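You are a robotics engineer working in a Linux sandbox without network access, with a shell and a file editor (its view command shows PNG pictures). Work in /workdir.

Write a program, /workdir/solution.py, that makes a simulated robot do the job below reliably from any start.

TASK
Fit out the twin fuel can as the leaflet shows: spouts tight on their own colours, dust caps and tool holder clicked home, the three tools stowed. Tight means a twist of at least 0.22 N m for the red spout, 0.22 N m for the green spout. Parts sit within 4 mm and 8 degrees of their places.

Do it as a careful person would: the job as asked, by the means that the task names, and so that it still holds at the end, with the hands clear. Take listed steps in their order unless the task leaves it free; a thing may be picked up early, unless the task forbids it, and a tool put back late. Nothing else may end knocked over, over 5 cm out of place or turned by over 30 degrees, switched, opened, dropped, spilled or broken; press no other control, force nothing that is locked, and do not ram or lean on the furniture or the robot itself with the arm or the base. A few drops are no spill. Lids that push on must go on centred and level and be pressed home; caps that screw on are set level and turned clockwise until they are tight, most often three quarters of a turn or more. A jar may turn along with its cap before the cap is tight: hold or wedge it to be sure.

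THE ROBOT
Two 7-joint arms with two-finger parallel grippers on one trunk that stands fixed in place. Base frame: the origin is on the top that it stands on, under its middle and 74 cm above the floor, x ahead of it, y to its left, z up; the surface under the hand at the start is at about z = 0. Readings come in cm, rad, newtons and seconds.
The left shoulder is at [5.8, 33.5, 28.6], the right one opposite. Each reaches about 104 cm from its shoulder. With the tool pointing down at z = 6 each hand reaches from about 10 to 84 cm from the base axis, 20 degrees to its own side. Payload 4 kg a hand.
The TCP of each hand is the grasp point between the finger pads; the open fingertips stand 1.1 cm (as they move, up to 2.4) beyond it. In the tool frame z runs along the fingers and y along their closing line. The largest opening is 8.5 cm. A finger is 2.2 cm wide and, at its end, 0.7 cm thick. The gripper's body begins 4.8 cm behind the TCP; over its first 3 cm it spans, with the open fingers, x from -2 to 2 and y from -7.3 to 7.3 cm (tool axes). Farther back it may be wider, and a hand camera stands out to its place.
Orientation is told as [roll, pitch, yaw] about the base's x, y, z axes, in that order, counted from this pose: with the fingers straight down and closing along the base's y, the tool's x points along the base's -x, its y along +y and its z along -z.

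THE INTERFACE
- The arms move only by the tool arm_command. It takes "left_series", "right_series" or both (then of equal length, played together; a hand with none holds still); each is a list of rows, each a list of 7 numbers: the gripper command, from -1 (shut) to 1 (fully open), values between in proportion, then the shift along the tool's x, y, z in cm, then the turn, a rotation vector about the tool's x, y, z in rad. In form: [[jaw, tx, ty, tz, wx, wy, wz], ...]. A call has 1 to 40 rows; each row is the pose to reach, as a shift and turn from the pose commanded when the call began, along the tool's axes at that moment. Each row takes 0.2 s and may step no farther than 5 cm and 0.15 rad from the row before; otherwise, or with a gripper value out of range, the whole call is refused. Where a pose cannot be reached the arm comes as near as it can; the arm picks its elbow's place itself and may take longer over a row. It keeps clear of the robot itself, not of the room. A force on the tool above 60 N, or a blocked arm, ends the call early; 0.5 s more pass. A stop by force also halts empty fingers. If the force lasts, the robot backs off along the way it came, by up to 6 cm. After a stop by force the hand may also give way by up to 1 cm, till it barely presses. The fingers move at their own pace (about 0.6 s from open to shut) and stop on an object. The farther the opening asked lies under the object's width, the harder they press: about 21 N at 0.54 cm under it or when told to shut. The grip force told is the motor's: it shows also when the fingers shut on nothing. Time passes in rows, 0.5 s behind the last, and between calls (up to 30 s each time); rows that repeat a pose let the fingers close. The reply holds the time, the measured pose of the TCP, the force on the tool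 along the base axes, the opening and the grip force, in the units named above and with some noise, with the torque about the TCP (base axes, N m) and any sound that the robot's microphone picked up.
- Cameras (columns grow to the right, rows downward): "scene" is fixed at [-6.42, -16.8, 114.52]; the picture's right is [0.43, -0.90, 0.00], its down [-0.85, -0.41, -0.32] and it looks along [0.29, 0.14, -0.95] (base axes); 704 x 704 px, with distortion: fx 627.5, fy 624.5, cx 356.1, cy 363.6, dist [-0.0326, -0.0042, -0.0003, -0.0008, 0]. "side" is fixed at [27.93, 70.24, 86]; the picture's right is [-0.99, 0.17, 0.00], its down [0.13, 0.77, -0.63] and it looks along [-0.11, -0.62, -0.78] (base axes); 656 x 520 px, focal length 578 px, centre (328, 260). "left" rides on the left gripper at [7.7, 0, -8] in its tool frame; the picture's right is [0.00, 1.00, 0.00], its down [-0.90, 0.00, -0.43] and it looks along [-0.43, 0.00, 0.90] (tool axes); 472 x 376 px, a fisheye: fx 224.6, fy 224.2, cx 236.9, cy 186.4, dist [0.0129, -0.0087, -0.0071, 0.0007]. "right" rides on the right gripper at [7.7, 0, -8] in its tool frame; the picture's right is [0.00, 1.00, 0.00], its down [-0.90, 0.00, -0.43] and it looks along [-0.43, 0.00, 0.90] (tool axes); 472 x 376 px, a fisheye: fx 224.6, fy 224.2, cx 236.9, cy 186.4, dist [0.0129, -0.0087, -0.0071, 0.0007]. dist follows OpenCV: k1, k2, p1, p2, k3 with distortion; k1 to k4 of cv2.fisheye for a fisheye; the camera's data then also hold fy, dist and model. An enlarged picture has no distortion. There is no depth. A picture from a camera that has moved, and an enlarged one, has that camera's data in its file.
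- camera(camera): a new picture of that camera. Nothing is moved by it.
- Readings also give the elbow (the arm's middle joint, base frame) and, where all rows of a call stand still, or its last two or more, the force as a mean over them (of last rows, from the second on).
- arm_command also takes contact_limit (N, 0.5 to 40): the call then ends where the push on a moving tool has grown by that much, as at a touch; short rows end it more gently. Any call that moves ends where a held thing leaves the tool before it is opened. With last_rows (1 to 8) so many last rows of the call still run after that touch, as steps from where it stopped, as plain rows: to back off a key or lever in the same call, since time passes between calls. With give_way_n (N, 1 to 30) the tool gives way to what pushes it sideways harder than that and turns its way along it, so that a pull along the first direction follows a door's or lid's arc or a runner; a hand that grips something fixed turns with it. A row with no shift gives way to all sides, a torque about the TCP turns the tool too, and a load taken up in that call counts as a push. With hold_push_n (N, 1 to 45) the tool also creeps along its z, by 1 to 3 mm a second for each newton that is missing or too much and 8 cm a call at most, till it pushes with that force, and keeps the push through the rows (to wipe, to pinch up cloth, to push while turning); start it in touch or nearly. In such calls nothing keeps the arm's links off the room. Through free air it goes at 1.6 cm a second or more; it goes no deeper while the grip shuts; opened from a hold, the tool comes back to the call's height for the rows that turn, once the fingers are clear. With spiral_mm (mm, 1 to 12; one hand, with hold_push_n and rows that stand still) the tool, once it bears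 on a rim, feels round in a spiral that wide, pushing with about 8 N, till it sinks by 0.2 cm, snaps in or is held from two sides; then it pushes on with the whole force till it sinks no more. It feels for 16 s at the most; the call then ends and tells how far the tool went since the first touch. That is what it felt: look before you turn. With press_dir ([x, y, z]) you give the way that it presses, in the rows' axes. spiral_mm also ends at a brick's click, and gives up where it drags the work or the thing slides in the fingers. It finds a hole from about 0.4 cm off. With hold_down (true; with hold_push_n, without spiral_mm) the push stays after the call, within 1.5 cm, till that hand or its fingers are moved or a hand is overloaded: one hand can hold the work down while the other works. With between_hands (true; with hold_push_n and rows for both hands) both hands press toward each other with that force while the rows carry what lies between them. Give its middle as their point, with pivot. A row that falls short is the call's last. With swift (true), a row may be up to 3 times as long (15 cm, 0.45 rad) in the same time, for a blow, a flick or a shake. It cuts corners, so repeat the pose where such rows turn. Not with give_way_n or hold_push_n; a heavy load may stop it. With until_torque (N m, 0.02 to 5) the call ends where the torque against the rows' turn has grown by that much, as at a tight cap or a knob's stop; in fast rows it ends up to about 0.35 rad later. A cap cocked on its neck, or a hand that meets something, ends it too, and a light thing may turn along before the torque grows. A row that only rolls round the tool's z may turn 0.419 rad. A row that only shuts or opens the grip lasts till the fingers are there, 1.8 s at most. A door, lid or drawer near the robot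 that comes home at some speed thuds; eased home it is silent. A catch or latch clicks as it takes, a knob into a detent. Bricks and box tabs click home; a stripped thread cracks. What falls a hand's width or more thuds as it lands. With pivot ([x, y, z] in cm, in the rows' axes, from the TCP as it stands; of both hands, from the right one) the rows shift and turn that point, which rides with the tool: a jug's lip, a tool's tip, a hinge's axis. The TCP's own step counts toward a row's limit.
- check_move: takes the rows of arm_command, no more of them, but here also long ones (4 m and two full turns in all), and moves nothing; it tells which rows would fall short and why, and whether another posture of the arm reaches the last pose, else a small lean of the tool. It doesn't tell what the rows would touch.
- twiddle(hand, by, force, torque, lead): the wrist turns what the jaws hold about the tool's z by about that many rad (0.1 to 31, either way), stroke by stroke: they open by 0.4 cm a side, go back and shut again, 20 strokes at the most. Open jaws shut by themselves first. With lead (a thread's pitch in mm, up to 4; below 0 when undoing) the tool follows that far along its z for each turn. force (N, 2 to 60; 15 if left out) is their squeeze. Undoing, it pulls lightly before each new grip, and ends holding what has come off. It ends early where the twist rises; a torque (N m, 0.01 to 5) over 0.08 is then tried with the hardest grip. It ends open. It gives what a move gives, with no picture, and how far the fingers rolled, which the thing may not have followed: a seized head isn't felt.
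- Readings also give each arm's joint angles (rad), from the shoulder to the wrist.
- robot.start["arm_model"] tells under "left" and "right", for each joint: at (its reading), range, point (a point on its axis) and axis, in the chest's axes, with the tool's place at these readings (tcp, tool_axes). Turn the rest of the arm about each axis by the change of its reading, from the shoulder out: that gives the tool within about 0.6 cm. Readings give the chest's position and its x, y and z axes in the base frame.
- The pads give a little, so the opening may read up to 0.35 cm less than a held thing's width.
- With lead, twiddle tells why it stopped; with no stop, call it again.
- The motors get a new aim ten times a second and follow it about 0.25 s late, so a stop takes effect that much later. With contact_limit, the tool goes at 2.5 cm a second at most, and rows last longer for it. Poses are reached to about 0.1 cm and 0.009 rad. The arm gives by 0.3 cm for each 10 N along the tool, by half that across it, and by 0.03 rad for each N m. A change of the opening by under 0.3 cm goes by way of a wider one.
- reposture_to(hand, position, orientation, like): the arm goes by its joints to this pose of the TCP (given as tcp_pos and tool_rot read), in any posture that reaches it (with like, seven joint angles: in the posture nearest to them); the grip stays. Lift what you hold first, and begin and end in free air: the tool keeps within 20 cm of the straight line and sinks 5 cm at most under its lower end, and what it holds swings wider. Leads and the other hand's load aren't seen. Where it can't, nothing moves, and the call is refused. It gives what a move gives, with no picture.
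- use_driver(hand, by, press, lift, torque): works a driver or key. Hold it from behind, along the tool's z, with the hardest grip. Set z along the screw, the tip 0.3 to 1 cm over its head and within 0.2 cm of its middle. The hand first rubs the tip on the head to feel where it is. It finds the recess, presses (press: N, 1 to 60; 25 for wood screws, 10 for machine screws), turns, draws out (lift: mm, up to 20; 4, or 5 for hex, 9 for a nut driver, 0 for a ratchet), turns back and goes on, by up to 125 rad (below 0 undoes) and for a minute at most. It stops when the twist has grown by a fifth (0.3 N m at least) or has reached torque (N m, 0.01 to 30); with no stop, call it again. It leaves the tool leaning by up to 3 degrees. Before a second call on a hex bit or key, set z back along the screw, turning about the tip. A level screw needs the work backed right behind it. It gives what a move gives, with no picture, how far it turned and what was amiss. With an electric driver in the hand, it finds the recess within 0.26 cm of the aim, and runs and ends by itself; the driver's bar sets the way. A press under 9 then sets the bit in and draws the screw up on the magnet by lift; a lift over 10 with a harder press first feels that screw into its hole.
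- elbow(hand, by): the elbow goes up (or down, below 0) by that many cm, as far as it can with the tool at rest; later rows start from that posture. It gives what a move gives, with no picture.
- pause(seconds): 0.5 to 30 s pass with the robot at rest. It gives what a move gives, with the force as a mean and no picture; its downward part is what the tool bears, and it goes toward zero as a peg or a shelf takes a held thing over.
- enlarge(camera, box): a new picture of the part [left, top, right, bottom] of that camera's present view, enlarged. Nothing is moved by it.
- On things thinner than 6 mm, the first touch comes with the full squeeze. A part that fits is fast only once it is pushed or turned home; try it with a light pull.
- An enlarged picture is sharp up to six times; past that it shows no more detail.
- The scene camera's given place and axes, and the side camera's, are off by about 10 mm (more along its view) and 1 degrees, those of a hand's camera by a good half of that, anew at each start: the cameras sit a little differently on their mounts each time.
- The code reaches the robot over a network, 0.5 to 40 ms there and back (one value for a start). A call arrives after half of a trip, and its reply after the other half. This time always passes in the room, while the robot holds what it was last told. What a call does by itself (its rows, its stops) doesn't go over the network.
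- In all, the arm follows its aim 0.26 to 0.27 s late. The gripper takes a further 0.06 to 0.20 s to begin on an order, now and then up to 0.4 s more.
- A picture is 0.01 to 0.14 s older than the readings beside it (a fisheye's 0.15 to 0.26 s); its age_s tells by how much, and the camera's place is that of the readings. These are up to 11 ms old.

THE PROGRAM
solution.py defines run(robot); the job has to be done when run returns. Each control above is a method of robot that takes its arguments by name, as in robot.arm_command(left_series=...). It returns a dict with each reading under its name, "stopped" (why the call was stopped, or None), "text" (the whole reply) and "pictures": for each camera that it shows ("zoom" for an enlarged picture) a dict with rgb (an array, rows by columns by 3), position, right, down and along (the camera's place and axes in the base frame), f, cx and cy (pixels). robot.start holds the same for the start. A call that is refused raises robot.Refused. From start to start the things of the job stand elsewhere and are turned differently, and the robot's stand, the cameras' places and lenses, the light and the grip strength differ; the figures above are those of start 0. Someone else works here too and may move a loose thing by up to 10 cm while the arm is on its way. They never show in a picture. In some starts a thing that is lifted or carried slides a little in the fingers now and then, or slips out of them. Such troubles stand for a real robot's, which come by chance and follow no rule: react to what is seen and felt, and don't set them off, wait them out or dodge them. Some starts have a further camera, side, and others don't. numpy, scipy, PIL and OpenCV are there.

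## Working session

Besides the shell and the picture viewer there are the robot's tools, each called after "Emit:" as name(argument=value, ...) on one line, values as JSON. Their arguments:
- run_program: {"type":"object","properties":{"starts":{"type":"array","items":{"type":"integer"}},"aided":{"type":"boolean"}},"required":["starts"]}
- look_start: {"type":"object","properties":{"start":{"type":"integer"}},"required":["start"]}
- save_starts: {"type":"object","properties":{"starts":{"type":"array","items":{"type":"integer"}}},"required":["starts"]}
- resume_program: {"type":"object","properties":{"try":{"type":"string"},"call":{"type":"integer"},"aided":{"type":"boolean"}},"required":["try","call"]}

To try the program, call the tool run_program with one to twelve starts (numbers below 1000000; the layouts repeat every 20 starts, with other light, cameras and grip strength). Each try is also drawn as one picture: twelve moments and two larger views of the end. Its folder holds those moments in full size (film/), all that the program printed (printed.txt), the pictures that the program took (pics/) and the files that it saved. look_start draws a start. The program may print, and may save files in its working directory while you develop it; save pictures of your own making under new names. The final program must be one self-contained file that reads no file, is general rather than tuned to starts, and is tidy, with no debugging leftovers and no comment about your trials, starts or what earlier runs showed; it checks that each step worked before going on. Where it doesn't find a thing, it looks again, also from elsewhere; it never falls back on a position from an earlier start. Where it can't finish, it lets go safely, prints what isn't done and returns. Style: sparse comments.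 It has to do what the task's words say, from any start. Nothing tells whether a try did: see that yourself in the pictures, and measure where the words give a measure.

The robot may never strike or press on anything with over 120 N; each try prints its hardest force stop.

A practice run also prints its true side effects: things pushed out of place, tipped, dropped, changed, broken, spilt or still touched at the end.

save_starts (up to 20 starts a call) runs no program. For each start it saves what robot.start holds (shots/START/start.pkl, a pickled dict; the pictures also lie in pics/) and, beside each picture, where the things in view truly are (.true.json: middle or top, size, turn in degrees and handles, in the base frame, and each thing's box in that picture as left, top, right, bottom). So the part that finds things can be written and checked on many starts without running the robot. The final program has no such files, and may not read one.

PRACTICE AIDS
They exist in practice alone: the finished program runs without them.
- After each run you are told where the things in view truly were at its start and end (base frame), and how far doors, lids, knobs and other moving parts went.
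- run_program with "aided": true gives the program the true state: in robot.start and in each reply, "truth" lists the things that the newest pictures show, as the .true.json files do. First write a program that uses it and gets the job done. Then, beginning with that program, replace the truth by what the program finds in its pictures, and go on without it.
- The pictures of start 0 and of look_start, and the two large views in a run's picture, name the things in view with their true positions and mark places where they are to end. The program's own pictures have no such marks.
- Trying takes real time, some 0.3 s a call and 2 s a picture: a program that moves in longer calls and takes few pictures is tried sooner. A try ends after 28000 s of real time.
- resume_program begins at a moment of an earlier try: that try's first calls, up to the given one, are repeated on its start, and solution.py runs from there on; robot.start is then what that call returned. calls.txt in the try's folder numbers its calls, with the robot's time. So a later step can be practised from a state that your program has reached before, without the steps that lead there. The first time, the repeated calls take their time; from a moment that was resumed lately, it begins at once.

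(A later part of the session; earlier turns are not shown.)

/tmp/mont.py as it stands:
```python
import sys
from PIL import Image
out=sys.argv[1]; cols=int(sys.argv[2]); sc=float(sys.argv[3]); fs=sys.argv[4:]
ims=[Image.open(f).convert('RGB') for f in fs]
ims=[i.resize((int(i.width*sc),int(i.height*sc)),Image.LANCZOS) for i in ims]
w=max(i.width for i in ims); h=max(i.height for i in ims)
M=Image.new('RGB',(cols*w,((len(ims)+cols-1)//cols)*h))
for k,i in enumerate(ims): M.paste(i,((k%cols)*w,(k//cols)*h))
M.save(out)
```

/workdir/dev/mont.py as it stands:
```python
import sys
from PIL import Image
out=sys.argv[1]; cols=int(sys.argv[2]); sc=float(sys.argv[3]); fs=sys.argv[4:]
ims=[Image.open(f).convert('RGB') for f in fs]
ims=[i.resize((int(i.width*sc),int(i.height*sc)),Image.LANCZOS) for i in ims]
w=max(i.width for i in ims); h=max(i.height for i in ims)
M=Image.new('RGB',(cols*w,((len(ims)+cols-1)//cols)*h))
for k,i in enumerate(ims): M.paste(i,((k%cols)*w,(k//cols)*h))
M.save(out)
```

Emit:
run_program(starts=[85,92,82,83,88,93,98,84,86,89,94,99], aided=true)

```text
start 85: the program ran to its end; ended at 1617 s after 848 calls; force stops 0; side effects: none; picture: runs/031_start85/film.png
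truly, at the start (base frame, cm): twin fuel can middle [23.6, 11.0, 10.8], turned 33.0 degrees; sealing ring middle [27.7, 41.7, 1.5], turned -90.0 degrees; neck strainer middle [56.8, 40.6, 1.8], turned 18.0 degrees; sealing ring middle [27.7, 33.3, 1.5], turned -90.0 degrees; neck strainer middle [34.5, 38.2, 2.2], turned 73.0 degrees; pocket wedge middle [29.7, -26.1, 2.0], turned -90.0 degrees; timber crayon middle [29.4, -19.7, 2.0], turned -90.0 degrees; black plug spanner middle [32.6, -12.4, 1.5], turned -90.0 degrees; red spout middle [43.0, 41.6, 5.4], turned 162.0 degrees; red dust cap middle [22.2, 32.3, 1.6], turned -90.0 degrees; green spout middle [65.1, 35.6, 5.0], turned -104.0 degrees; green dust cap middle [56.4, 13.4, 1.1], turned -153.0 degrees; tool holder middle [45.1, -24.8, 5.3], turned -116.0 degrees; blue fittings tray middle [36.6, 37.5, 0.6], turned -90.0 degrees; beige tool tray middle [36.6, -19.5, 0.8], turned -90.0 degrees
truly, at the end (base frame, cm): twin fuel can middle [21.8, 2.5, 10.8], turned -4.0 degrees; sealing ring middle [31.2, 2.8, 17.1], turned -154.0 degrees; neck strainer middle [31.0, 2.7, 18.2], turned -117.0 degrees; sealing ring middle [12.7, 4.1, 17.1], turned -143.0 degrees; neck strainer middle [12.8, 4.1, 18.2], turned -5.0 degrees; pocket wedge middle [29.7, -26.1, 2.0], turned -90.0 degrees; timber crayon middle [29.4, -19.7, 2.0], turned -90.0 degrees; black plug spanner middle [32.6, -12.4, 1.5], turned -90.0 degrees; red spout middle [12.7, 4.1, 22.4], turned -11.0 degrees; red dust cap middle [-2.2, 16.9, 1.7], turned -93.0 degrees; green spout middle [31.1, 2.7, 22.4], turned -134.0 degrees; green dust cap middle [56.4, 13.4, 1.1], turned -153.0 degrees; tool holder middle [45.1, -24.8, 5.3], turned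 -116.0 degrees
Trying again: the dust cap of the red side is wedged where no hand can free it
Trying again: the dust cap of the red side is wedged where no hand can free it
Trying again: the dust cap of the red side left the fingers
Trying again: something clings to the dust cap of the red side
Trying again: something clings to the dust cap of the red side
Trying again: something clings to the dust cap of the red side
Trying again: something clings to the dust cap of the red side
Giving up: something clings to the dust cap of the red side
Not fitted: dust cap of the red side, dust cap of the green side, tool holder, wedge, crayon, spanner

start 92: the program ran to its end; ended at 1681 s after 1048 calls; force stops 0; side effects: none; picture: runs/031_start92/film.png
truly, at the start (base frame, cm): twin fuel can middle [52.7, 6.0, 10.8], turned 87.0 degrees; sealing ring middle [22.7, 36.7, 1.5], turned -90.0 degrees; neck strainer middle [43.2, 37.3, 2.2], turned 84.0 degrees; sealing ring middle [22.7, 28.3, 1.5], turned -90.0 degrees; neck strainer middle [36.8, 4.5, 1.8], turned 18.0 degrees; pocket wedge middle [24.7, -31.1, 2.0], turned -90.0 degrees; timber crayon middle [24.4, -24.7, 2.0], turned -90.0 degrees; black plug spanner middle [27.5, -17.4, 1.5], turned -90.0 degrees; red spout middle [15.0, 9.3, 5.0], turned -112.0 degrees; red dust cap middle [49.8, 23.1, 1.1], turned 88.0 degrees; green spout middle [25.2, 16.1, 5.0], turned 118.0 degrees; green dust cap middle [43.7, 44.8, 1.1], turned -125.0 degrees; tool holder middle [13.5, -16.1, 4.9], turned 100.0 degrees; blue fittings tray middle [31.6, 32.5, 0.6], turned -90.0 degrees; beige tool tray middle [31.6, -24.5, 0.8], turned -90.0 degrees; fuel can leaflet middle [58.1, -33.0, 13.3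], turned -90.0 degrees
truly, at the end (base frame, cm): twin fuel can middle [48.4, 6.0, 10.8], turned 86.0 degrees; sealing ring middle [48.0, 15.2, 17.1], turned -110.0 degrees; neck strainer middle [46.9, -3.1, 18.2], turned 108.0 degrees; sealing ring middle [46.9, -3.1, 17.1], turned -139.0 degrees; neck strainer middle [48.0, 15.4, 18.2], turned 63.0 degrees; pocket wedge middle [57.0, 5.6, 17.0], turned 86.0 degrees; timber crayon middle [57.3, 10.0, 16.8], turned -79.0 degrees; black plug spanner middle [56.7, 0.4, 17.2], turned 86.0 degrees; red spout middle [46.9, -3.1, 22.4], turned -155.0 degrees; red dust cap middle [46.9, -3.1, 26.9], turned 66.0 degrees; green spout middle [48.1, 15.3, 22.4], turned -120.0 degrees; green dust cap middle [48.1, 15.3, 26.9], turned 161.0 degrees; tool holder middle [56.6, 5.5, 13.4], turned 86.0 degrees
The can is fitted out.

start 82: the program ran to its end; ended at 2099 s after 1155 calls; force stops 0; side effects: none; picture: runs/031_start82/film.png
truly, at the start (base frame, cm): twin fuel can middle [45.5, 2.6, 10.8], turned 175.0 degrees; sealing ring middle [27.7, 31.7, 1.5], turned -90.0 degrees; neck strainer middle [55.5, 35.1, 1.8], turned -80.0 degrees; sealing ring middle [27.7, 23.3, 1.5], turned -90.0 degrees; neck strainer middle [18.3, 28.0, 1.8], turned -173.0 degrees; pocket wedge middle [29.5, -34.2, 2.0], turned -92.0 degrees; timber crayon middle [29.4, -27.7, 2.0], turned -92.0 degrees; black plug spanner middle [32.8, -20.6, 1.5], turned -92.0 degrees; red spout middle [46.2, 28.8, 5.4], turned 97.0 degrees; red dust cap middle [50.8, 15.8, 1.1], turned -104.0 degrees; green spout middle [22.4, 10.7, 5.0], turned -122.0 degrees; green dust cap middle [53.3, 26.2, 1.1], turned 57.0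 degrees; tool holder middle [46.6, -29.6, 5.3], turned -92.0 degrees; blue fittings tray middle [36.6, 27.5, 0.6], turned -90.0 degrees; beige tool tray middle [36.6, -27.8, 0.8], turned -92.0 degrees
truly, at the end (base frame, cm): twin fuel can middle [45.8, 2.6, 10.8], turned 169.0 degrees; sealing ring middle [54.6, 0.0, 17.1], turned -175.0 degrees; neck strainer middle [54.6, 0.0, 18.2], turned -75.0 degrees; sealing ring middle [36.6, 3.3, 17.1], turned -146.0 degrees; neck strainer middle [36.7, 3.3, 18.2], turned 101.0 degrees; pocket wedge middle [47.4, 11.1, 17.0], turned -11.0 degrees; timber crayon middle [43.0, 12.0, 16.8], turned -85.0 degrees; black plug spanner middle [52.4, 10.0, 17.2], turned 169.0 degrees; red spout middle [54.7, 0.0, 22.4], turned 131.0 degrees; red dust cap middle [54.7, 0.0, 26.9], turned -64.0 degrees; green spout middle [36.6, 3.4, 22.4], turned -157.0 degrees; green dust cap middle [36.6, 3.4, 26.9], turned -23.0 degrees; tool holder middle [47.3, 10.7, 13.4], turned 169.0 degrees
Trying again: the wedge is not where it was
Trying again: the wedge is not where it was
Trying again: the wedge is not where it was
Trying again: the wedge is not where it was
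The can is fitted out.

start 83: the program ran to its end; ended at 699 s after 477 calls; force stops 0; side effects: none; picture: runs/031_start83/film.png
truly, at the start (base frame, cm): twin fuel can middle [34.1, 0.3, 10.8], turned 115.0 degrees; sealing ring middle [17.7, 31.7, 1.5], turned -90.0 degrees; neck strainer middle [17.6, 5.6, 1.8], turned 176.0 degrees; sealing ring middle [17.7, 23.3, 1.5], turned -90.0 degrees; neck strainer middle [16.7, -11.7, 1.8], turned 52.0 degrees; pocket wedge middle [20.2, -36.8, 2.0], turned -88.0 degrees; timber crayon middle [19.6, -30.4, 2.0], turned -88.0 degrees; black plug spanner middle [22.5, -23.0, 1.5], turned -88.0 degrees; red spout middle [26.4, 34.7, 5.4], turned 137.0 degrees; red dust cap middle [35.0, 38.8, 1.1], turned -101.0 degrees; green spout middle [15.2, 12.1, 5.0], turned -6.0 degrees; green dust cap middle [26.5, 24.4, 1.5], turned 111.0 degrees; tool holder middle [37.6, -27.9, 5.3], turned -107.0 degrees; fuel can leaflet middle [53.1, -38.0, 13.3], turned -90.0 degrees; beige tool tray middle [26.8, -30.0, 0.8], turned -88.0 degrees; blue fittings tray middle [26.6, 27.5, 0.6], turned -90.0 degrees
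truly, at the end (base frame, cm): twin fuel can middle [34.3, 0.2, 10.8], turned 114.0 degrees; sealing ring middle [50.0, 7.9, 0.3], turned -110.0 degrees; neck strainer middle [17.6, 5.6, 1.8], turned 176.0 degrees; sealing ring middle [37.3, -8.4, 17.1], turned -152.0 degrees; neck strainer middle [16.7, -11.7, 1.8], turned 52.0 degrees; pocket wedge middle [20.2, -36.8, 2.0], turned -88.0 degrees; timber crayon middle [19.6, -30.4, 2.0], turned -88.0 degrees; black plug spanner middle [22.5, -23.0, 1.5], turned -88.0 degrees; red spout middle [26.4, 34.7, 5.4], turned 137.0 degrees; red dust cap middle [35.0, 38.8, 1.1], turned -101.0 degrees; green spout middle [15.2, 12.1, 5.0], turned -6.0 degrees; green dust cap middle [26.5, 24.4, 1.5], turned 111.0 degrees; tool holder middle [37.6, -27.9, 5.3], turned -107.0 degrees; blue t-shirt middle [34.6, 64.6, 0.2]
Trying again: the sealing ring of the green side has moved
Trying again: the sealing ring of the green side catches on its way in
Trying again: the sealing ring of the green side catches on its way in
Trying again: the sealing ring of the green side catches on its way in
Trying again: the sealing ring of the green side catches on its way in
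Trying again: the sealing ring of the green side catches on its way in
Trying again: the sealing ring of the green side catches on its way in
Giving up: the sealing ring of the green side catches on its way in
Not fitted: sealing ring of the green side, strainer of the red side, strainer of the green side, spout of the red side, spout of the green side, dust cap of the red side, dust cap of the green side, tool holder, wedge, crayon, spanner

start 88: the program ran to its end; ended at 1919 s after 1225 calls; force stops 0; side effects: none; picture: runs/031_start88/film.png
truly, at the start (base frame, cm): twin fuel can middle [45.5, 9.1, 10.8], turned 137.0 degrees; sealing ring middle [27.7, 41.7, 1.5], turned -90.0 degrees; neck strainer middle [34.9, 30.4, 2.2], turned -7.0 degrees; sealing ring middle [27.7, 33.3, 1.5], turned -90.0 degrees; neck strainer middle [20.3, 24.9, 1.8], turned 142.0 degrees; pocket wedge middle [29.7, -26.1, 2.0], turned -90.0 degrees; timber crayon middle [29.4, -19.7, 2.0], turned -90.0 degrees; black plug spanner middle [32.6, -12.4, 1.5], turned -90.0 degrees; red spout middle [14.9, 39.4, 5.0], turned -126.0 degrees; red dust cap middle [26.2, 19.1, 1.1], turned -73.0 degrees; green spout middle [47.6, 36.6, 5.4], turned -84.0 degrees; green dust cap middle [55.2, 32.2, 1.1], turned 89.0 degrees; tool holder middle [46.7, -20.9, 5.3], turned -90.0 degrees; blue fittings tray middle [36.6, 37.5, 0.6], turned -90.0 degrees; beige tool tray middle [36.6, -19.5, 0.8], turned -90.0 degrees; fuel can leaflet middle [63.1, -28.0, 13.3], turned -90.0 degrees
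truly, at the end (base frame, cm): twin fuel can middle [45.4, 8.9, 10.8], turned 136.0 degrees; sealing ring middle [38.2, 14.6, 17.1], turned -141.0 degrees; neck strainer middle [51.4, 2.0, 18.2], turned 84.0 degrees; sealing ring middle [51.5, 1.8, 17.1], turned -120.0 degrees; neck strainer middle [38.1, 14.6, 18.2], turned 112.0 degrees; pocket wedge middle [51.4, 15.1, 17.0], turned 137.0 degrees; timber crayon middle [48.1, 18.4, 16.8], turned -118.0 degrees; black plug spanner middle [55.1, 11.7, 17.2], turned 136.0 degrees; red spout middle [51.4, 1.9, 22.4], turned 136.0 degrees; red dust cap middle [51.4, 1.9, 26.9], turned 109.0 degrees; green spout middle [38.1, 14.5, 22.4], turned -106.0 degrees; green dust cap middle [38.1, 14.5, 26.9], turned 90.0 degrees; tool holder middle [51.1, 14.8, 13.4], turned 137.0 degrees
Trying again: the sealing ring of the red side catches on its way in
Trying again: the sealing ring of the green side catches on its way in
Trying again: the sealing ring of the green side catches on its way in
Trying again: the sealing ring of the green side catches on its way in
Trying again: the sealing ring of the green side catches on its way in
Trying again: the dust cap of the green side is not where it was
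The can is fitted out.

start 93: the program ran to its end; ended at 1716 s after 1121 calls; force stops 0; side effects: none; picture: runs/031_start93/film.png
truly, at the start (base frame, cm): twin fuel can middle [30.5, 3.7, 10.8], turned 88.0 degrees; sealing ring middle [27.7, 36.7, 1.5], turned -90.0 degrees; neck strainer middle [45.6, 25.7, 2.2], turned 144.0 degrees; sealing ring middle [27.7, 28.3, 1.5], turned -90.0 degrees; neck strainer middle [53.2, 15.4, 1.8], turned 85.0 degrees; pocket wedge middle [29.7, -31.1, 2.0], turned -90.0 degrees; timber crayon middle [29.4, -24.7, 2.0], turned -90.0 degrees; black plug spanner middle [32.6, -17.4, 1.5], turned -90.0 degrees; red spout middle [54.9, 33.4, 5.0], turned 123.0 degrees; red dust cap middle [44.6, 11.5, 1.1], turned 24.0 degrees; green spout middle [15.8, 36.4, 5.0], turned 132.0 degrees; green dust cap middle [31.5, 20.6, 1.1], turned 69.0 degrees; tool holder middle [42.2, -30.4, 5.3], turned -102.0 degrees; fuel can leaflet middle [63.1, -33.0, 13.3], turned -90.0 degrees; beige tool tray middle [36.6, -24.5, 0.8], turned -90.0 degrees; blue fittings tray middle [36.6, 32.5, 0.6], turned -90.0 degrees
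truly, at the end (base frame, cm): twin fuel can middle [30.6, 3.7, 10.8], turned 87.0 degrees; sealing ring middle [30.2, 13.0, 17.1], turned -79.0 degrees; neck strainer middle [29.1, -5.4, 18.2], turned 166.0 degrees; sealing ring middle [29.2, -5.4, 17.1], turned -79.0 degrees; neck strainer middle [30.2, 12.9, 18.2], turned 142.0 degrees; pocket wedge middle [39.2, 3.2, 17.0], turned 87.0 degrees; timber crayon middle [39.6, 7.7, 16.8], turned -169.0 degrees; black plug spanner middle [38.8, -1.9, 17.2], turned 87.0 degrees; red spout middle [29.1, -5.4, 22.4], turned 12.0 degrees; red dust cap middle [29.1, -5.4, 26.9], turned 25.0 degrees; green spout middle [30.2, 13.0, 22.4], turned 78.0 degrees; green dust cap middle [30.2, 13.0, 26.9], turned 50.0 degrees; tool holder middle [38.8, 3.3, 13.4], turned 86.0 degrees
Trying again: the sealing ring of the green side has moved
Trying again: the right arm fell short
Trying again: no hand can bring the dust cap of the green side to its place
The can is fitted out.

start 98: the program ran to its end; ended at 2055 s after 1217 calls; force stops 0; side effects: none; picture: runs/031_start98/film.png
truly, at the start (base frame, cm): twin fuel can middle [19.9, 0.9, 10.8], turned -84.0 degrees; sealing ring middle [27.7, 31.7, 1.5], turned -90.0 degrees; neck strainer middle [20.5, 28.3, 1.8], turned -49.0 degrees; sealing ring middle [27.7, 23.3, 1.5], turned -90.0 degrees; neck strainer middle [50.4, 1.1, 1.8], turned -94.0 degrees; pocket wedge middle [30.2, -35.4, 2.0], turned -88.0 degrees; timber crayon middle [29.6, -29.0, 2.0], turned -88.0 degrees; black plug spanner middle [32.5, -21.7, 1.5], turned -88.0 degrees; red spout middle [62.5, 27.0, 5.0], turned 31.0 degrees; red dust cap middle [43.4, 9.8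, 1.1], turned 131.0 degrees; green spout middle [52.7, 12.7, 5.0], turned -24.0 degrees; green dust cap middle [34.8, 20.0, 1.5], turned -148.0 degrees; tool holder middle [39.1, -4.5, 4.9], turned -4.0 degrees; blue fittings tray middle [36.6, 27.5, 0.6], turned -90.0 degrees; beige tool tray middle [36.8, -28.6, 0.8], turned -88.0 degrees; fuel can leaflet middle [63.1, -38.0, 13.3], turned -90.0 degrees
truly, at the end (base frame, cm): twin fuel can middle [19.8, 0.9, 10.8], turned -82.0 degrees; sealing ring middle [19.5, 10.1, 17.1], turned -65.0 degrees; neck strainer middle [19.5, 10.1, 18.2], turned -88.0 degrees; sealing ring middle [21.9, -8.0, 17.1], turned -36.0 degrees; neck strainer middle [21.8, -8.0, 18.2], turned -72.0 degrees; pocket wedge middle [11.2, -0.3, 17.0], turned 97.0 degrees; timber crayon middle [11.6, -4.6, 16.8], turned -68.0 degrees; black plug spanner middle [10.4, 4.8, 17.2], turned -83.0 degrees; red spout middle [19.5, 10.2, 22.4], turned 6.0 degrees; red dust cap middle [19.5, 10.2, 26.9], turned 142.0 degrees; green spout middle [21.9, -8.1, 22.4], turned -40.0 degrees; green dust cap middle [21.9, -8.1, 26.9], turned -49.0 degrees; tool holder middle [11.6, -0.1, 13.4], turned -82.0 degrees
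Trying again: the sealing ring of the red side has moved
Trying again: the spout of the green side is not where it was
Trying again: the spout of the green side is not where it was
Trying again: the spout of the green side is not where it was
Trying again: the wedge is not where it was
The can is fitted out.

start 84: the program ran to its end; ended at 1815 s after 1138 calls; force stops 0; side effects: none; picture: runs/031_start84/film.png
truly, at the start (base frame, cm): twin fuel can middle [25.2, -0.9, 10.8], turned 96.0 degrees; sealing ring middle [17.7, 31.7, 1.5], turned -90.0 degrees; neck strainer middle [25.5, 25.1, 2.2], turned -80.0 degrees; sealing ring middle [17.7, 23.3, 1.5], turned -90.0 degrees; neck strainer middle [43.1, 13.6, 1.8], turned 43.0 degrees; pocket wedge middle [19.8, -36.7, 2.0], turned -91.0 degrees; timber crayon middle [19.5, -30.3, 2.0], turned -91.0 degrees; black plug spanner middle [22.8, -23.1, 1.5], turned -91.0 degrees; red spout middle [51.7, 23.7, 5.0], turned 33.0 degrees; red dust cap middle [37.6, 33.1, 1.5], turned 167.0 degrees; green spout middle [9.3, 10.9, 5.0], turned 114.0 degrees; green dust cap middle [43.7, -8.4, 1.1], turned -51.0 degrees; tool holder middle [31.5, -35.6, 5.3], turned 87.0 degrees; fuel can leaflet middle [52.9, -36.1, 13.3], turned -91.0 degrees; beige tool tray middle [26.7, -30.2, 0.8], turned -91.0 degrees
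truly, at the end (base frame, cm): twin fuel can middle [23.5, -1.2, 10.8], turned 86.0 degrees; sealing ring middle [22.0, -10.3, 17.1], turned -10.0 degrees; neck strainer middle [21.9, -10.4, 18.2], turned -130.0 degrees; sealing ring middle [23.2, 8.0, 17.1], turned -141.0 degrees; neck strainer middle [23.2, 8.0, 18.2], turned 59.0 degrees; pocket wedge middle [32.2, -1.8, 17.0], turned 86.0 degrees; timber crayon middle [32.5, 2.7, 16.8], turned 10.0 degrees; black plug spanner middle [31.9, -6.9, 17.2], turned 86.0 degrees; red spout middle [22.0, -10.3, 22.4], turned 11.0 degrees; red dust cap middle [22.0, -10.3, 26.9], turned 120.0 degrees; green spout middle [23.2, 8.0, 22.4], turned 91.0 degrees; green dust cap middle [23.2, 8.0, 26.9], turned 3.0 degrees; tool holder middle [31.7, -1.7, 13.4], turned 86.0 degrees; blue t-shirt middle [34.6, 64.6, 0.2]
Trying again: the sealing ring of the red side catches on its way in
Trying again: the sealing ring of the red side has moved
Trying again: the strainer of the red side is not where it was
The can is fitted out.

start 86: the program ran to its end; ended at 1573 s after 1041 calls; force stops 0; side effects: none; picture: runs/031_start86/film.png
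truly, at the start (base frame, cm): twin fuel can middle [49.2, -9.5, 10.8], turned -15.0 degrees; sealing ring middle [22.7, 26.7, 1.5], turned -90.0 degrees; neck strainer middle [7.2, 22.9, 1.8], turned -52.0 degrees; sealing ring middle [22.7, 18.3, 1.5], turned -90.0 degrees; neck strainer middle [29.0, 6.1, 1.8], turned -93.0 degrees; pocket wedge middle [24.9, -41.2, 2.0], turned -89.0 degrees; timber crayon middle [24.5, -34.8, 2.0], turned -89.0 degrees; black plug spanner middle [27.6, -27.5, 1.5], turned -89.0 degrees; red spout middle [49.2, 21.1, 5.0], turned 29.0 degrees; red dust cap middle [50.3, 28.7, 1.1], turned -77.0 degrees; green spout middle [16.7, 6.2, 5.0], turned -127.0 degrees; green dust cap middle [47.8, 6.5, 1.1], turned 63.0 degrees; tool holder middle [38.6, -37.8, 5.3], turned -179.0 degrees; beige tool tray middle [31.7, -34.5, 0.8], turned -89.0 degrees; fuel can leaflet middle [58.1, -43.0, 13.3], turned -90.0 degrees; blue fittings tray middle [31.6, 22.5, 0.6], turned -90.0 degrees
truly, at the end (base frame, cm): twin fuel can middle [49.4, -9.5, 10.8], turned -22.0 degrees; sealing ring middle [41.3, -5.2, 17.1], turned -70.0 degrees; neck strainer middle [58.2, -12.1, 18.2], turned -173.0 degrees; sealing ring middle [58.2, -12.2, 17.1], turned 110.0 degrees; neck strainer middle [41.2, -5.2, 18.2], turned -100.0 degrees; pocket wedge middle [46.2, -17.6, 17.0], turned 157.0 degrees; timber crayon middle [50.1, -19.3, 16.8], turned 82.0 degrees; black plug spanner middle [41.3, -15.6, 17.2], turned -23.0 degrees; red spout middle [41.2, -5.1, 22.4], turned 32.0 degrees; red dust cap middle [41.2, -5.1, 26.9], turned -111.0 degrees; green spout middle [58.2, -12.2, 22.4], turned 124.0 degrees; green dust cap middle [58.2, -12.2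, 26.9], turned -71.0 degrees; tool holder middle [46.2, -17.1, 13.4], turned -23.0 degrees; blue t-shirt middle [39.6, 59.6, 0.2]
The can is fitted out.

start 89: the program ran to its end; ended at 1539 s after 1004 calls; force stops 0; side effects: none; picture: runs/031_start89/film.png
truly, at the start (base frame, cm): twin fuel can middle [25.1, 0.0, 10.8], turned 20.0 degrees; sealing ring middle [27.7, 31.7, 1.5], turned -90.0 degrees; neck strainer middle [24.0, 16.1, 1.8], turned 38.0 degrees; sealing ring middle [27.7, 23.3, 1.5], turned -90.0 degrees; neck strainer middle [15.2, 40.2, 1.8], turned -156.0 degrees; pocket wedge middle [29.6, -34.6, 2.0], turned -91.0 degrees; timber crayon middle [29.3, -28.1, 2.0], turned -91.0 degrees; black plug spanner middle [32.7, -21.0, 1.5], turned -91.0 degrees; red spout middle [54.7, 36.2, 5.0], turned 118.0 degrees; red dust cap middle [55.4, 21.0, 1.1], turned -107.0 degrees; green spout middle [55.2, 11.0, 5.0], turned 106.0 degrees; green dust cap middle [52.4, 26.2, 1.1], turned 50.0 degrees; tool holder middle [42.9, -32.5, 5.3], turned -1.0 degrees; beige tool tray middle [36.6, -28.1, 0.8], turned -91.0 degrees; fuel can leaflet middle [63.1, -38.0, 13.3], turned -90.0 degrees; blue fittings tray middle [36.6, 27.5, 0.6], turned -90.0 degrees
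truly, at the end (base frame, cm): twin fuel can middle [25.0, -0.2, 10.8], turned 18.0 degrees; sealing ring middle [33.6, 3.4, 17.1], turned -133.0 degrees; neck strainer middle [16.0, -2.2, 18.2], turned 75.0 degrees; sealing ring middle [16.0, -2.2, 17.1], turned -118.0 degrees; neck strainer middle [33.5, 3.4, 18.2], turned 148.0 degrees; pocket wedge middle [27.6, -8.5, 17.0], turned -162.0 degrees; timber crayon middle [31.9, -7.1, 16.8], turned -58.0 degrees; black plug spanner middle [22.9, -10.2, 17.2], turned 18.0 degrees; red spout middle [16.0, -2.2, 22.4], turned -5.0 degrees; red dust cap middle [16.0, -2.2, 26.9], turned -123.0 degrees; green spout middle [33.5, 3.4, 22.4], turned 89.0 degrees; green dust cap middle [33.5, 3.4, 26.9], turned 8.0 degrees; tool holder middle [27.6, -8.1, 13.4], turned 18.0 degrees
The can is fitted out.

start 94: the program ran to its end; ended at 1595 s after 1066 calls; force stops 0; side effects: none; picture: runs/031_start94/film.png
truly, at the start (base frame, cm): twin fuel can middle [39.5, -3.1, 10.8], turned 4.0 degrees; sealing ring middle [22.7, 26.7, 1.5], turned -90.0 degrees; neck strainer middle [16.3, 34.7, 1.8], turned -26.0 degrees; sealing ring middle [22.7, 18.3, 1.5], turned -90.0 degrees; neck strainer middle [39.3, 18.4, 2.2], turned 124.0 degrees; pocket wedge middle [24.8, -41.1, 2.0], turned -90.0 degrees; timber crayon middle [24.4, -34.7, 2.0], turned -90.0 degrees; black plug spanner middle [27.6, -27.4, 1.5], turned -90.0 degrees; red spout middle [51.8, 17.0, 5.0], turned 140.0 degrees; red dust cap middle [4.2, 22.8, 1.1], turned -84.0 degrees; green spout middle [50.3, 26.3, 5.0], turned -101.0 degrees; green dust cap middle [22.4, 8.5, 1.1], turned -156.0 degrees; tool holder middle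 [41.7, -35.9, 5.3], turned -90.0 degrees; beige tool tray middle [31.6, -34.5, 0.8], turned -90.0 degrees; blue fittings tray middle [31.6, 22.5, 0.6], turned -90.0 degrees
truly, at the end (base frame, cm): twin fuel can middle [39.7, -3.4, 10.8], turned -3.0 degrees; sealing ring middle [48.8, -3.1, 17.1], turned -166.0 degrees; neck strainer middle [48.9, -3.2, 18.2], turned -109.0 degrees; sealing ring middle [30.5, -2.0, 17.1], turned -136.0 degrees; neck strainer middle [30.6, -2.0, 18.2], turned 89.0 degrees; pocket wedge middle [39.1, -12.1, 17.0], turned -3.0 degrees; timber crayon middle [43.6, -12.4, 16.8], turned 101.0 degrees; black plug spanner middle [34.0, -11.8, 17.2], turned -4.0 degrees; red spout middle [30.5, -2.0, 22.4], turned 89.0 degrees; red dust cap middle [30.5, -2.0, 26.9], turned -129.0 degrees; green spout middle [48.9, -3.1, 22.4], turned -107.0 degrees; green dust cap middle [48.9, -3.1, 26.9], turned -172.0 degrees; tool holder middle [39.2, -11.7, 13.4], turned -3.0 degrees; blue t-shirt middle [39.6, 59.6, 0.2]
The can is fitted out.

start 99: the program ran to its end; ended at 1713 s after 1108 calls; force stops 0; side effects: none; picture: runs/031_start99/film.png
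truly, at the start (base frame, cm): twin fuel can middle [39.8, -4.5, 10.8], turned -79.0 degrees; sealing ring middle [26.7, 27.3, 1.5], turned -91.0 degrees; neck strainer middle [39.3, 26.9, 2.2], turned 176.0 degrees; sealing ring middle [26.5, 18.9, 1.5], turned -91.0 degrees; neck strainer middle [39.0, 19.9, 2.2], turned -154.0 degrees; pocket wedge middle [30.1, -41.7, 2.0], turned -88.0 degrees; timber crayon middle [29.5, -35.3, 2.0], turned -88.0 degrees; black plug spanner middle [32.5, -28.0, 1.5], turned -88.0 degrees; red spout middle [55.6, -7.0, 5.0], turned -12.0 degrees; red dust cap middle [55.4, 13.4, 1.1], turned -51.0 degrees; green spout middle [47.2, 19.6, 5.4], turned -53.0 degrees; green dust cap middle [62.0, 20.6, 1.1], turned -134.0 degrees; tool holder middle [44.5, -39.4, 5.3], turned -68.0 degrees; fuel can leaflet middle [63.1, -43.0, 13.3], turned -90.0 degrees; beige tool tray middle [36.7, -34.9, 0.8], turned -88.0 degrees; blue fittings tray middle [35.5, 23.0, 0.6], turned -91.0 degrees
truly, at the end (base frame, cm): twin fuel can middle [39.1, -4.6, 10.8], turned -81.0 degrees; sealing ring middle [38.6, 4.6, 17.1], turned -127.0 degrees; neck strainer middle [38.6, 4.7, 18.2], turned 155.0 degrees; sealing ring middle [41.4, -13.6, 17.1], turned -127.0 degrees; neck strainer middle [41.4, -13.6, 18.2], turned -160.0 degrees; pocket wedge middle [30.5, -5.9, 17.0], turned 99.0 degrees; timber crayon middle [31.2, -10.4, 16.8], turned -157.0 degrees; black plug spanner middle [29.8, -0.9, 17.2], turned -81.0 degrees; red spout middle [38.6, 4.6, 22.4], turned 3.0 degrees; red dust cap middle [38.6, 4.6, 26.9], turned -18.0 degrees; green spout middle [41.4, -13.6, 22.4], turned -23.0 degrees; green dust cap middle [41.4, -13.6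, 26.9], turned 178.0 degrees; tool holder middle [31.0, -5.9, 13.4], turned -81.0 degrees
Trying again: the spanner is not where it was
Trying again: no hand can bring the spanner to its place
The can is fitted out.
```

```bash
cd /workdir; grep -n -E "fit.*(can|ring)|ease|lower|back_out|feel|lens|take|install" runs/031_start83/log.txt | sed -n '1,200p' | awk '/install sealing ring of the green/{f=1} f||/lens/' | cut -c1-215 | head -64
```

```text
9:  50   78  189   lens [ 0.46  0.22  1.23 -0.56  0.   -0.47]
15:  72  131  328   lens [ 0.67 -0.03  0.16  0.21 -0.04  0.23]
80: 137  260  873  install sealing ring of the green side
84: 143  274  896     fit40 sealing ring o v1 sup 0.93 n 204 mid [17.66 31.87  1.49] tilt 0.4  moved 0.17 err [-0.04  0.17 -0.01] true tilt 0 yaw -90.0
85: 143  274  897     fit41 sealing ring o v1 sup 0.93 n 204 mid [17.66 31.86  1.49] tilt 0.4  moved 0.01 err [-0.04  0.16 -0.01] true tilt 0 yaw -90.0
86: 146  278  903     fit42 sealing ring o v1 sup 0.93 n 202 mid [17.71 31.85  1.43] tilt 0.3  moved 0.26 err [ 0.01  0.15 -0.07] true tilt 0 yaw -90.0
87: 146  278  904     fit43 sealing ring o v2 sup 0.95 n 383 mid [17.67 31.92  1.36] tilt 0.3  moved 0.11 err [-0.03  0.22 -0.14] true tilt 0 yaw -90.0
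88: 153  286  915    take r [17.78 31.52  2.88] tilt 15 F[-0.11 -0.15 -0.13] T[ 0.   -0.02  0.  ] gap 5.01 q7 -2.48 held [17.68 31.9   1.11] tilt 0.3 grip 23.4
89: 158  293  930     fit44 sealing ring o v1 sup 0.82 n 188 mid [17.82 31.91 13.55] tilt 2.5  moved 0.22 err [ 0.02  0.21 -0.05] true tilt 3 yaw -90.0
90: 158  293  930     fit45 sealing ring o v1 sup 0.82 n 188 mid [17.82 31.91 13.55] tilt 2.5  moved 0.22 err [ 0.02  0.21 -0.05] true tilt 3 yaw -90.0
91: 158  293  930    feel [ 0.02 -0.13  1.63] r [17.81 31.49 14.83] tilt 15 F[-0.07 -0.07  0.22] T[0.03 0.01 0.01] gap 5.01 q7 -2.52 held [17.83 31.9  13.25] tilt 2.5
98: 171  317  977     fit46 sealing ring o v1 sup 0.90 n 204 mid [49.73  7.95  0.25] tilt 0.3  moved 0.68 err [ 0.03  0.05 -0.05] true tilt 0 yaw -105.0
99: 171  317  978     fit47 sealing ring o v1 sup 0.90 n 204 mid [49.73  7.95  0.25] tilt 0.3  moved 0.29 err [ 0.03  0.05 -0.05] true tilt 0 yaw -105.0
101: 171  317  978   !! install the sealing ring of the green side has moved
103: 171  317  978  install sealing ring of the green side
106: 182  348 1023      fit48 sealing ring o v2 sup 0.81 n 407 mid [49.8   7.9   0.37] tilt 0.6  moved 0.15 err [0.1  0.   0.07] true tilt 0 yaw -105.0
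109: 187  356 1038     fit49 sealing ring o v1 sup 0.89 n 203 mid [49.75  7.93  0.27] tilt 0.4  moved 0.12 err [ 0.05  0.03 -0.03] true tilt 0 yaw -105.0
110: 187  356 1039     fit50 sealing ring o v1 sup 0.88 n 203 mid [49.75  7.93  0.27] tilt 0.4  moved 0.29 err [ 0.05  0.03 -0.03] true tilt 0 yaw -105.0
111: 190  359 1044     fit51 sealing ring o v1 sup 0.92 n 202 mid [49.81  7.92  0.28] tilt 0.3  moved 0.06 err [ 0.11  0.02 -0.02] true tilt 0 yaw -105.0
112: 190  359 1044     fit52 sealing ring o v2 sup 0.93 n 407 mid [49.79  7.94  0.25] tilt 0.3  moved 0.03 err [ 0.09  0.04 -0.05] true tilt 0 yaw -105.0
113: 196  366 1055    take l [49.76  7.93  2.1 ] tilt 0 F[-0.3  -0.04  1.39] T[ 0.03 -0.09  0.04] gap 4.99 q7 0.69 held [49.76  7.92 -0.06] tilt 0.4 grip 23.9
114: 201  373 1071     fit53 sealing ring o v1 sup 0.85 n 195 mid [49.72  7.84 12.28] tilt 0.3  moved 0.16 err [ 0.12  0.14 -0.02] true tilt 0 yaw -106.0
115: 201  373 1071     fit54 sealing ring o v1 sup 0.85 n 195 mid [49.72  7.84 12.28] tilt 0.3  moved 0.16 err [ 0.12  0.14 -0.02] true tilt 0 yaw -106.0
116: 201  373 1071    feel [-0.01 -0.08  2.02] l [49.65  7.84 14.  ] tilt 0 F[-0.2   0.28  0.18] T[ 0.03  0.01 -0.03] gap 4.99 q7 0.77 held [49.72  7.84 11.98] tilt 0.3
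118: 205  378 1084     fit55 sealing ring o v1 sup 0.90 n 194 mid [29.36  8.43 24.02] tilt 0.4  moved 0.04 err [0.16 0.03 0.02] true tilt 1 yaw -155.0
119: 205  378 1084     fit56 sealing ring o v1 sup 0.90 n 194 mid [29.36  8.43 24.02] tilt 0.4  moved 0.04 err [0.16 0.03 0.02] true tilt 1 yaw -155.0
120: 205  378 1084    feel [-0.   -0.04  2.  ] l [29.34  8.45 25.72] tilt 0 F[-0.38  0.01 -0.01] T[0.01 0.   0.01] gap 4.99 q7 1.31 held [29.35  8.43 23.72] tilt 0.4
121: 207  378 1091     fit57 can v2 sup 0.78 n 868 mid [34.08  0.31 10.8 ] tilt 0.0 x 116 z 34 moved 0.09 err [0.04 0.03 0.8 ] true tilt 0 yaw 115.0
122: 210  383 1101     fit58 sealing ring o v1 sup 0.91 n 193 mid [29.24  8.27 20.62] tilt 0.4  moved 0.04 err [0.14 0.07 0.02] true tilt 1 yaw -155.0
123: 210  383 1102     fit59 sealing ring o v1 sup 0.91 n 193 mid [29.24  8.27 20.62] tilt 0.4  moved 0.04 err [0.14 0.07 0.02] true tilt 1 yaw -155.0
124: 210  383 1102    feel [-0.04 -0.03  1.99] l [29.19  8.27 22.31] tilt 0 F[-0.1  -0.06 -0.03] T[0.02 0.   0.01] gap 4.99 q7 1.25 held [29.24  8.27 20.32] tilt 0.4
125: 212  383 1111     fit60 can v4 sup 0.80 n 1593 mid [34.1   0.32 10.8 ] tilt 0.0 x 116 z 30 moved 0.02 err [0.06 0.04 0.86] true tilt 0 yaw 115.0
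128: 224  397 1139   ease_in -> . l [29.14  8.13 21.13] tilt 0 F[ 0.  -0.2 -0.3] T[ 0.01  0.   -0.01] gap 4.99 q7 1.22 held [29.2   8.14 19.14] tilt 0.0
129: 224  397 1139   ease 0.04 0.10 0.09 0.03 0.04 0.02 0.09
130: 224  397 1139   back_out left sealing ring of the green side catches on its way in
131: 227  399 1146     fit61 sealing ring o v1 sup 0.91 n 193 mid [29.16  8.21 20.75] tilt 0.2  moved 0.05 err [ 0.16  0.11 -0.05] true tilt 1 yaw -155.0
132: 227  399 1146     fit62 sealing ring o v1 sup 0.91 n 193 mid [29.16  8.21 20.75] tilt 0.2  moved 0.05 err [ 0.16  0.11 -0.05] true tilt 1 yaw -155.0
133: 227  399 1146    feel [ 0.01 -0.03  1.99] l [29.13  8.23 22.44] tilt 0 F[ 0.04  0.13 -0.16] T[0.01 0.   0.02] gap 4.99 q7 1.24 held [29.16  8.21 20.45] tilt 0.2
134: 227  399 1146    !! back_out the sealing ring of the green side catches on its way in
135: 227  399 1146   !! install the sealing ring of the green side catches on its way in
137: 228  401 1148  install sealing ring of the green side
139: 232  404 1156     fit63 sealing ring o v1 sup 0.90 n 195 mid [29.29  8.39 24.02] tilt 0.4  moved 0.07 err [0.09 0.09 0.02] true tilt 1 yaw -154.0
140: 232  404 1156     fit64 sealing ring o v1 sup 0.89 n 195 mid [29.29  8.39 24.02] tilt 0.4  moved 0.06 err [0.09 0.09 0.02] true tilt 1 yaw -154.0
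141: 232  404 1156    feel [-0.06 -0.06  2.  ] l [29.21  8.39 25.72] tilt 0 F[ 0.15 -0.04 -0.01] T[-0.01  0.    0.02] gap 4.99 q7 1.29 held [29.3   8.39 23.72] tilt 0.4
142: 234  404 1162     fit65 can v2 sup 0.79 n 893 mid [34.1   0.33 10.8 ] tilt 0.0 x 116 z 28 moved 0.01 err [0.07 0.05 0.9 ] true tilt 0 yaw 115.0
143: 237  408 1171     fit66 sealing ring o v1 sup 0.93 n 193 mid [29.02  8.17 20.78] tilt 0.4  moved 0.03 err [ 0.12  0.07 -0.02] true tilt 1 yaw -154.0
144: 237  408 1172     fit67 sealing ring o v1 sup 0.92 n 194 mid [29.02  8.17 20.78] tilt 0.4  moved 0.03 err [ 0.12  0.07 -0.02] true tilt 1 yaw -154.0
145: 237  408 1172    feel [-0.04 -0.03  1.99] l [28.97  8.16 22.47] tilt 0 F[ 0.07 -0.04 -0.13] T[-0.01  0.01 -0.03] gap 4.99 q7 1.23 held [29.01  8.17 20.48] tilt 0.4
146: 239  408 1178     fit68 can v4 sup 0.80 n 1634 mid [34.11  0.32 10.8 ] tilt 0.0 x 116 z 25 moved 0.01 err [0.08 0.04 1.07] true tilt 0 yaw 115.0
149: 248  419 1201   ease_in -> . l [29.08  8.34 21.17] tilt 0 F[ 0.5 -0.1  1.4] T[ 0.   -0.02  0.  ] gap 4.99 q7 1.21 held [29.14  8.35 19.18] tilt 0.2
150: 248  419 1201   ease 0.02 0.01 0.08 0.10 0.07 0.05
151: 248  419 1201   back_out left sealing ring of the green side catches on its way in
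152: 251  422 1207     fit69 sealing ring o v1 sup 0.92 n 193 mid [29.03  8.22 20.67] tilt 0.0  moved 0.02 err [ 0.13  0.02 -0.03] true tilt 1 yaw -154.0
153: 251  422 1207     fit70 sealing ring o v1 sup 0.91 n 194 mid [29.03  8.22 20.67] tilt 0.0  moved 0.02 err [ 0.13  0.02 -0.03] true tilt 1 yaw -154.0
154: 251  422 1207    feel [-0.04 -0.04  1.97] l [28.97  8.22 22.34] tilt 0 F[0.15 0.14 0.04] T[0.   0.01 0.03] gap 4.99 q7 1.23 held [29.03  8.22 20.37] tilt 0.0
155: 251  422 1207    !! back_out the sealing ring of the green side catches on its way in
156: 251  422 1207   !! install the sealing ring of the green side catches on its way in
158: 252  423 1210  install sealing ring of the green side
164: 267  449 1256      fit71 sealing ring o v2 sup 0.92 n 406 mid [50.13  7.83  0.36] tilt 0.9  moved 0.09 err [0.03 0.03 0.06] true tilt 0 yaw -120.0
167: 272  458 1274     fit72 sealing ring o v1 sup 0.88 n 203 mid [50.11  7.85  0.31] tilt 0.8  moved 0.06 err [0.01 0.05 0.01] true tilt 0 yaw -120.0
168: 272  458 1275     fit73 sealing ring o v1 sup 0.89 n 203 mid [50.11  7.85  0.31] tilt 0.7  moved 0.00 err [0.01 0.05 0.01] true tilt 0 yaw -120.0
169: 275  461 1282     fit74 sealing ring o v1 sup 0.91 n 202 mid [50.15  7.84  0.28] tilt 0.7  moved 0.05 err [ 0.05  0.04 -0.02] true tilt 0 yaw -120.0
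170: 275  461 1283     fit75 sealing ring o v2 sup 0.90 n 405 mid [50.14  7.85  0.27] tilt 0.5  moved 0.02 err [ 0.04  0.05 -0.03] true tilt 0 yaw -120.0
171: 284  471 1297    take l [50.14  7.8   2.16] tilt 1 F[-0.03  0.28  0.49] T[ 0.03  0.03 -0.01] gap 5.13 q7 1.05 held [50.1   7.77 -0.05] tilt 1.1 grip 24.2
```

```bash
cd /workdir && sed -n 1,16p runs/031_start83/log.txt | cut -c1-200; grep -E "fit.* can |ease_in|back_out left|back_out right|!! install" runs/031_start83/log.txt | sed -n '10,60p' | cut -c1-190; python dev/mont.py /tmp/m.png 1 0.9 runs/031_start83/fits/60.jpg runs/031_start83/fits/68.jpg
```

```text
   0    0    0  begun 00:13:13 8206 2
   0    0    0  survey
  30   58  101   identify can True [33.66 -0.45 10.8 ]
  30   58  101   calibrate left can .
  50   78  161    fit1 can v4 sup 0.92 n 2568 mid [34.21  0.32 10.8 ] tilt 0.0 x 115 z 81 moved 0.95 err [0.17 0.06 0.09] true tilt 0 yaw 115.0
  50   78  172    fit2 can v4 sup 0.92 n 2568 mid [34.21  0.32 10.8 ] tilt 0.0 x 115 z 83 moved 0.00 err [0.17 0.05 0.08] true tilt 0 yaw 115.0
  50   78  181    fit3 can v17 sup 0.88 n 6582 mid [34.21  0.34 10.8 ] tilt 0.0 x 115 z 49 moved 0.02 err [0.17 0.08 0.11] true tilt 0 yaw 115.0
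  50   78  189    fit4 can v17 sup 0.88 n 6584 mid [34.21  0.34 10.8 ] tilt 0.0 x 115 z 38 moved 0.00 err [0.17 0.08 0.12] true tilt 0 yaw 115.0
  50   78  189   lens [ 0.46  0.22  1.23 -0.56  0.   -0.47]
  50   78  189   calibrate right can .
  72  131  275    fit5 can v4 sup 0.91 n 2601 mid [34.13  0.34 10.8 ] tilt 0.0 x 115 z 35 moved 0.08 err [0.09 0.07 0.03] true tilt 0 yaw 115.0
  72  131  284    fit6 can v4 sup 0.91 n 2602 mid [34.13  0.34 10.8 ] tilt 0.0 x 115 z 32 moved 0.01 err [0.08 0.08 0.03] true tilt 0 yaw 115.0
  72  131  304    fit7 can v16 sup 0.89 n 6573 mid [34.12  0.34 10.8 ] tilt 0.0 x 115 z 23 moved 0.01 err [ 0.08  0.08 -0.02] true tilt 0 yaw 115.0
  72  131  327    fit8 can v16 sup 0.89 n 6570 mid [34.12  0.34 10.8 ] tilt 0.0 x 115 z 16 moved 0.00 err [ 0.08  0.08 -0.03] true tilt 0 yaw 115.0
  72  131  328   lens [ 0.67 -0.03  0.16  0.21 -0.04  0.23]
  78  159  398   fit9 leaflet v10 sup 0.88 n 766 mid [ 53.06 -37.86  13.25] tilt 0.0 x -90 z 120 moved 0.14 
 115  238  822     fit37 can v4 sup 0.82 n 1465 mid [34.18  0.37 10.8 ] tilt 0.0 x 115 z 29 moved 0.03 err [ 0.14  0.11 -0.11] true tilt 0 yaw 115.0
 131  254  857   ease_in -> . r [37.23 -8.51 19.51] tilt 0 F[ 0.1 -0.1 -1.1] T[-0.03  0.01  0.03] gap 5.17 q7 -0.74 held [37.14 -8.4  17.63] tilt 0.2
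 137  260  872     fit38 can v2 sup 0.85 n 826 mid [34.19  0.39 10.8 ] tilt 0.0 x 115 z 35 moved 0.02 err [0.15 0.13 0.03] true tilt 0 yaw 115.0
 171  317  978   !! install the sealing ring of the green side has moved
 207  378 1091     fit57 can v2 sup 0.78 n 868 mid [34.08  0.31 10.8 ] tilt 0.0 x 116 z 34 moved 0.09 err [0.04 0.03 0.8 ] true tilt 0 yaw 115.0
 212  383 1111     fit60 can v4 sup 0.80 n 1593 mid [34.1   0.32 10.8 ] tilt 0.0 x 116 z 30 moved 0.02 err [0.06 0.04 0.86] true tilt 0 yaw 115.0
 224  397 1139   ease_in -> . l [29.14  8.13 21.13] tilt 0 F[ 0.  -0.2 -0.3] T[ 0.01  0.   -0.01] gap 4.99 q7 1.22 held [29.2   8.14 19.14] tilt 0.0
 224  397 1139   back_out left sealing ring of the green side catches on its way in
 227  399 1146   !! install the sealing ring of the green side catches on its way in
 234  404 1162     fit65 can v2 sup 0.79 n 893 mid [34.1   0.33 10.8 ] tilt 0.0 x 116 z 28 moved 0.01 err [0.07 0.05 0.9 ] true tilt 0 yaw 115.0
 239  408 1178     fit68 can v4 sup 0.80 n 1634 mid [34.11  0.32 10.8 ] tilt 0.0 x 116 z 25 moved 0.01 err [0.08 0.04 1.07] true tilt 0 yaw 115.0
 248  419 1201   ease_in -> . l [29.08  8.34 21.17] tilt 0 F[ 0.5 -0.1  1.4] T[ 0.   -0.02  0.  ] gap 4.99 q7 1.21 held [29.14  8.35 19.18] tilt 0.2
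 248  419 1201   back_out left sealing ring of the green side catches on its way in
 251  422 1207   !! install the sealing ring of the green side catches on its way in
 295  482 1325     fit80 can v2 sup 0.81 n 883 mid [34.1   0.33 10.8 ] tilt 0.0 x 116 z 24 moved 0.01 err [0.07 0.05 0.97] true tilt 0 yaw 115.0
 300  487 1343     fit83 can v4 sup 0.81 n 1616 mid [34.11  0.32 10.8 ] tilt 0.0 x 116 z 19 moved 0.01 err [0.07 0.04 1.05] true tilt 0 yaw 115.0
 314  503 1371   ease_in -> . l [29.32  8.11 20.53] tilt 1 F[-0.6  0.8  0.5] T[ 0.02  0.02 -0.02] gap 5.1 q7 1.18 held [29.36  8.09 18.39] tilt 0.1
 315  504 1374   back_out left sealing ring of the green side catches on its way in
 318  506 1382   !! install the sealing ring of the green side catches on its way in
 325  512 1399     fit88 can v2 sup 0.84 n 832 mid [34.3   0.26 10.8 ] tilt 0.0 x 115 z 18 moved 0.10 err [ 0.15  0.1  -0.09] true tilt 0 yaw 115.0
 330  516 1418     fit91 can v4 sup 0.86 n 1609 mid [34.29  0.23 10.8 ] tilt 0.0 x 115 z 15 moved 0.04 err [0.14 0.06 0.03] true tilt 0 yaw 115.0
 341  530 1445   ease_in -> . l [30.09  8.76 20.89] tilt 26 F[-0.4  2.8  0.6] T[ 0.05  0.06 -0.07] gap 5.1 q7 1.58 held [29.66  8.12 19.  ] tilt 0.3
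 341  530 1445   back_out left sealing ring of the green side catches on its way in
 344  533 1451   !! install the sealing ring of the green side catches on its way in
 351  537 1467     fit96 can v2 sup 0.82 n 818 mid [34.3   0.26 10.8 ] tilt 0.0 x 115 z 14 moved 0.03 err [ 0.15  0.09 -0.04] true tilt 0 yaw 115.0
 356  542 1484     fit99 can v4 sup 0.85 n 1572 mid [34.3   0.24 10.8 ] tilt 0.0 x 115 z 14 moved 0.01 err [ 0.15  0.08 -0.04] true tilt 0 yaw 115.0
 369  556 1508   ease_in -> . l [30.23  8.79 20.83] tilt 25 F[-0.4  0.5 -0.4] T[ 0.02 -0.03  0.02] gap 5.1 q7 1.64 held [29.78  8.18 18.98] tilt 0.2
 369  556 1508   back_out left sealing ring of the green side catches on its way in
 372  559 1514   !! install the sealing ring of the green side catches on its way in
 379  563 1529     fit104 can v2 sup 0.82 n 839 mid [34.4   0.27 10.8 ] tilt 0.0 x 114 z 11 moved 0.05 err [0.16 0.1  0.43] true tilt 0 yaw 114.0
 384  568 1547     fit107 can v4 sup 0.84 n 1618 mid [34.4   0.27 10.8 ] tilt 0.0 x 114 z 9 moved 0.00 err [0.16 0.1  0.43] true tilt 0 yaw 114.0
 397  582 1572   ease_in -> . l [30.12  9.01 20.86] tilt 25 F[-0.7 -1.1 -0.1] T[-0.03  0.01  0.01] gap 5.1 q7 1.64 held [29.7   8.41 18.98] tilt 0.5
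 397  582 1572   back_out left sealing ring of the green side catches on its way in
 400  585 1580   !! install the sealing ring of the green side catches on its way in
 444  650 1701     fit119 can v2 sup 0.84 n 881 mid [34.39  0.28 10.8 ] tilt 0.0 x 115 z 8 moved 0.01 err [0.16 0.1  0.67] true tilt 0 yaw 114.0
 449  655 1716     fit122 can v4 sup 0.82 n 1548 mid [34.4   0.29 10.8 ] tilt 0.0 x 115 z 5 moved 0.02 err [0.17 0.12 0.63] true tilt 0 yaw 114.0
 460  669 1737   ease_in -> . l [29.77  8.2  20.55] tilt 1 F[1.1 0.5 0.2] T[0.02 0.03 0.  ] gap 5.21 q7 -0.21 held [29.81  8.3  18.43] tilt 0.5
 461  670 1740   back_out left sealing ring of the green side catches on its way in
 464  673 1747   !! install the sealing ring of the green side catches on its way in
```

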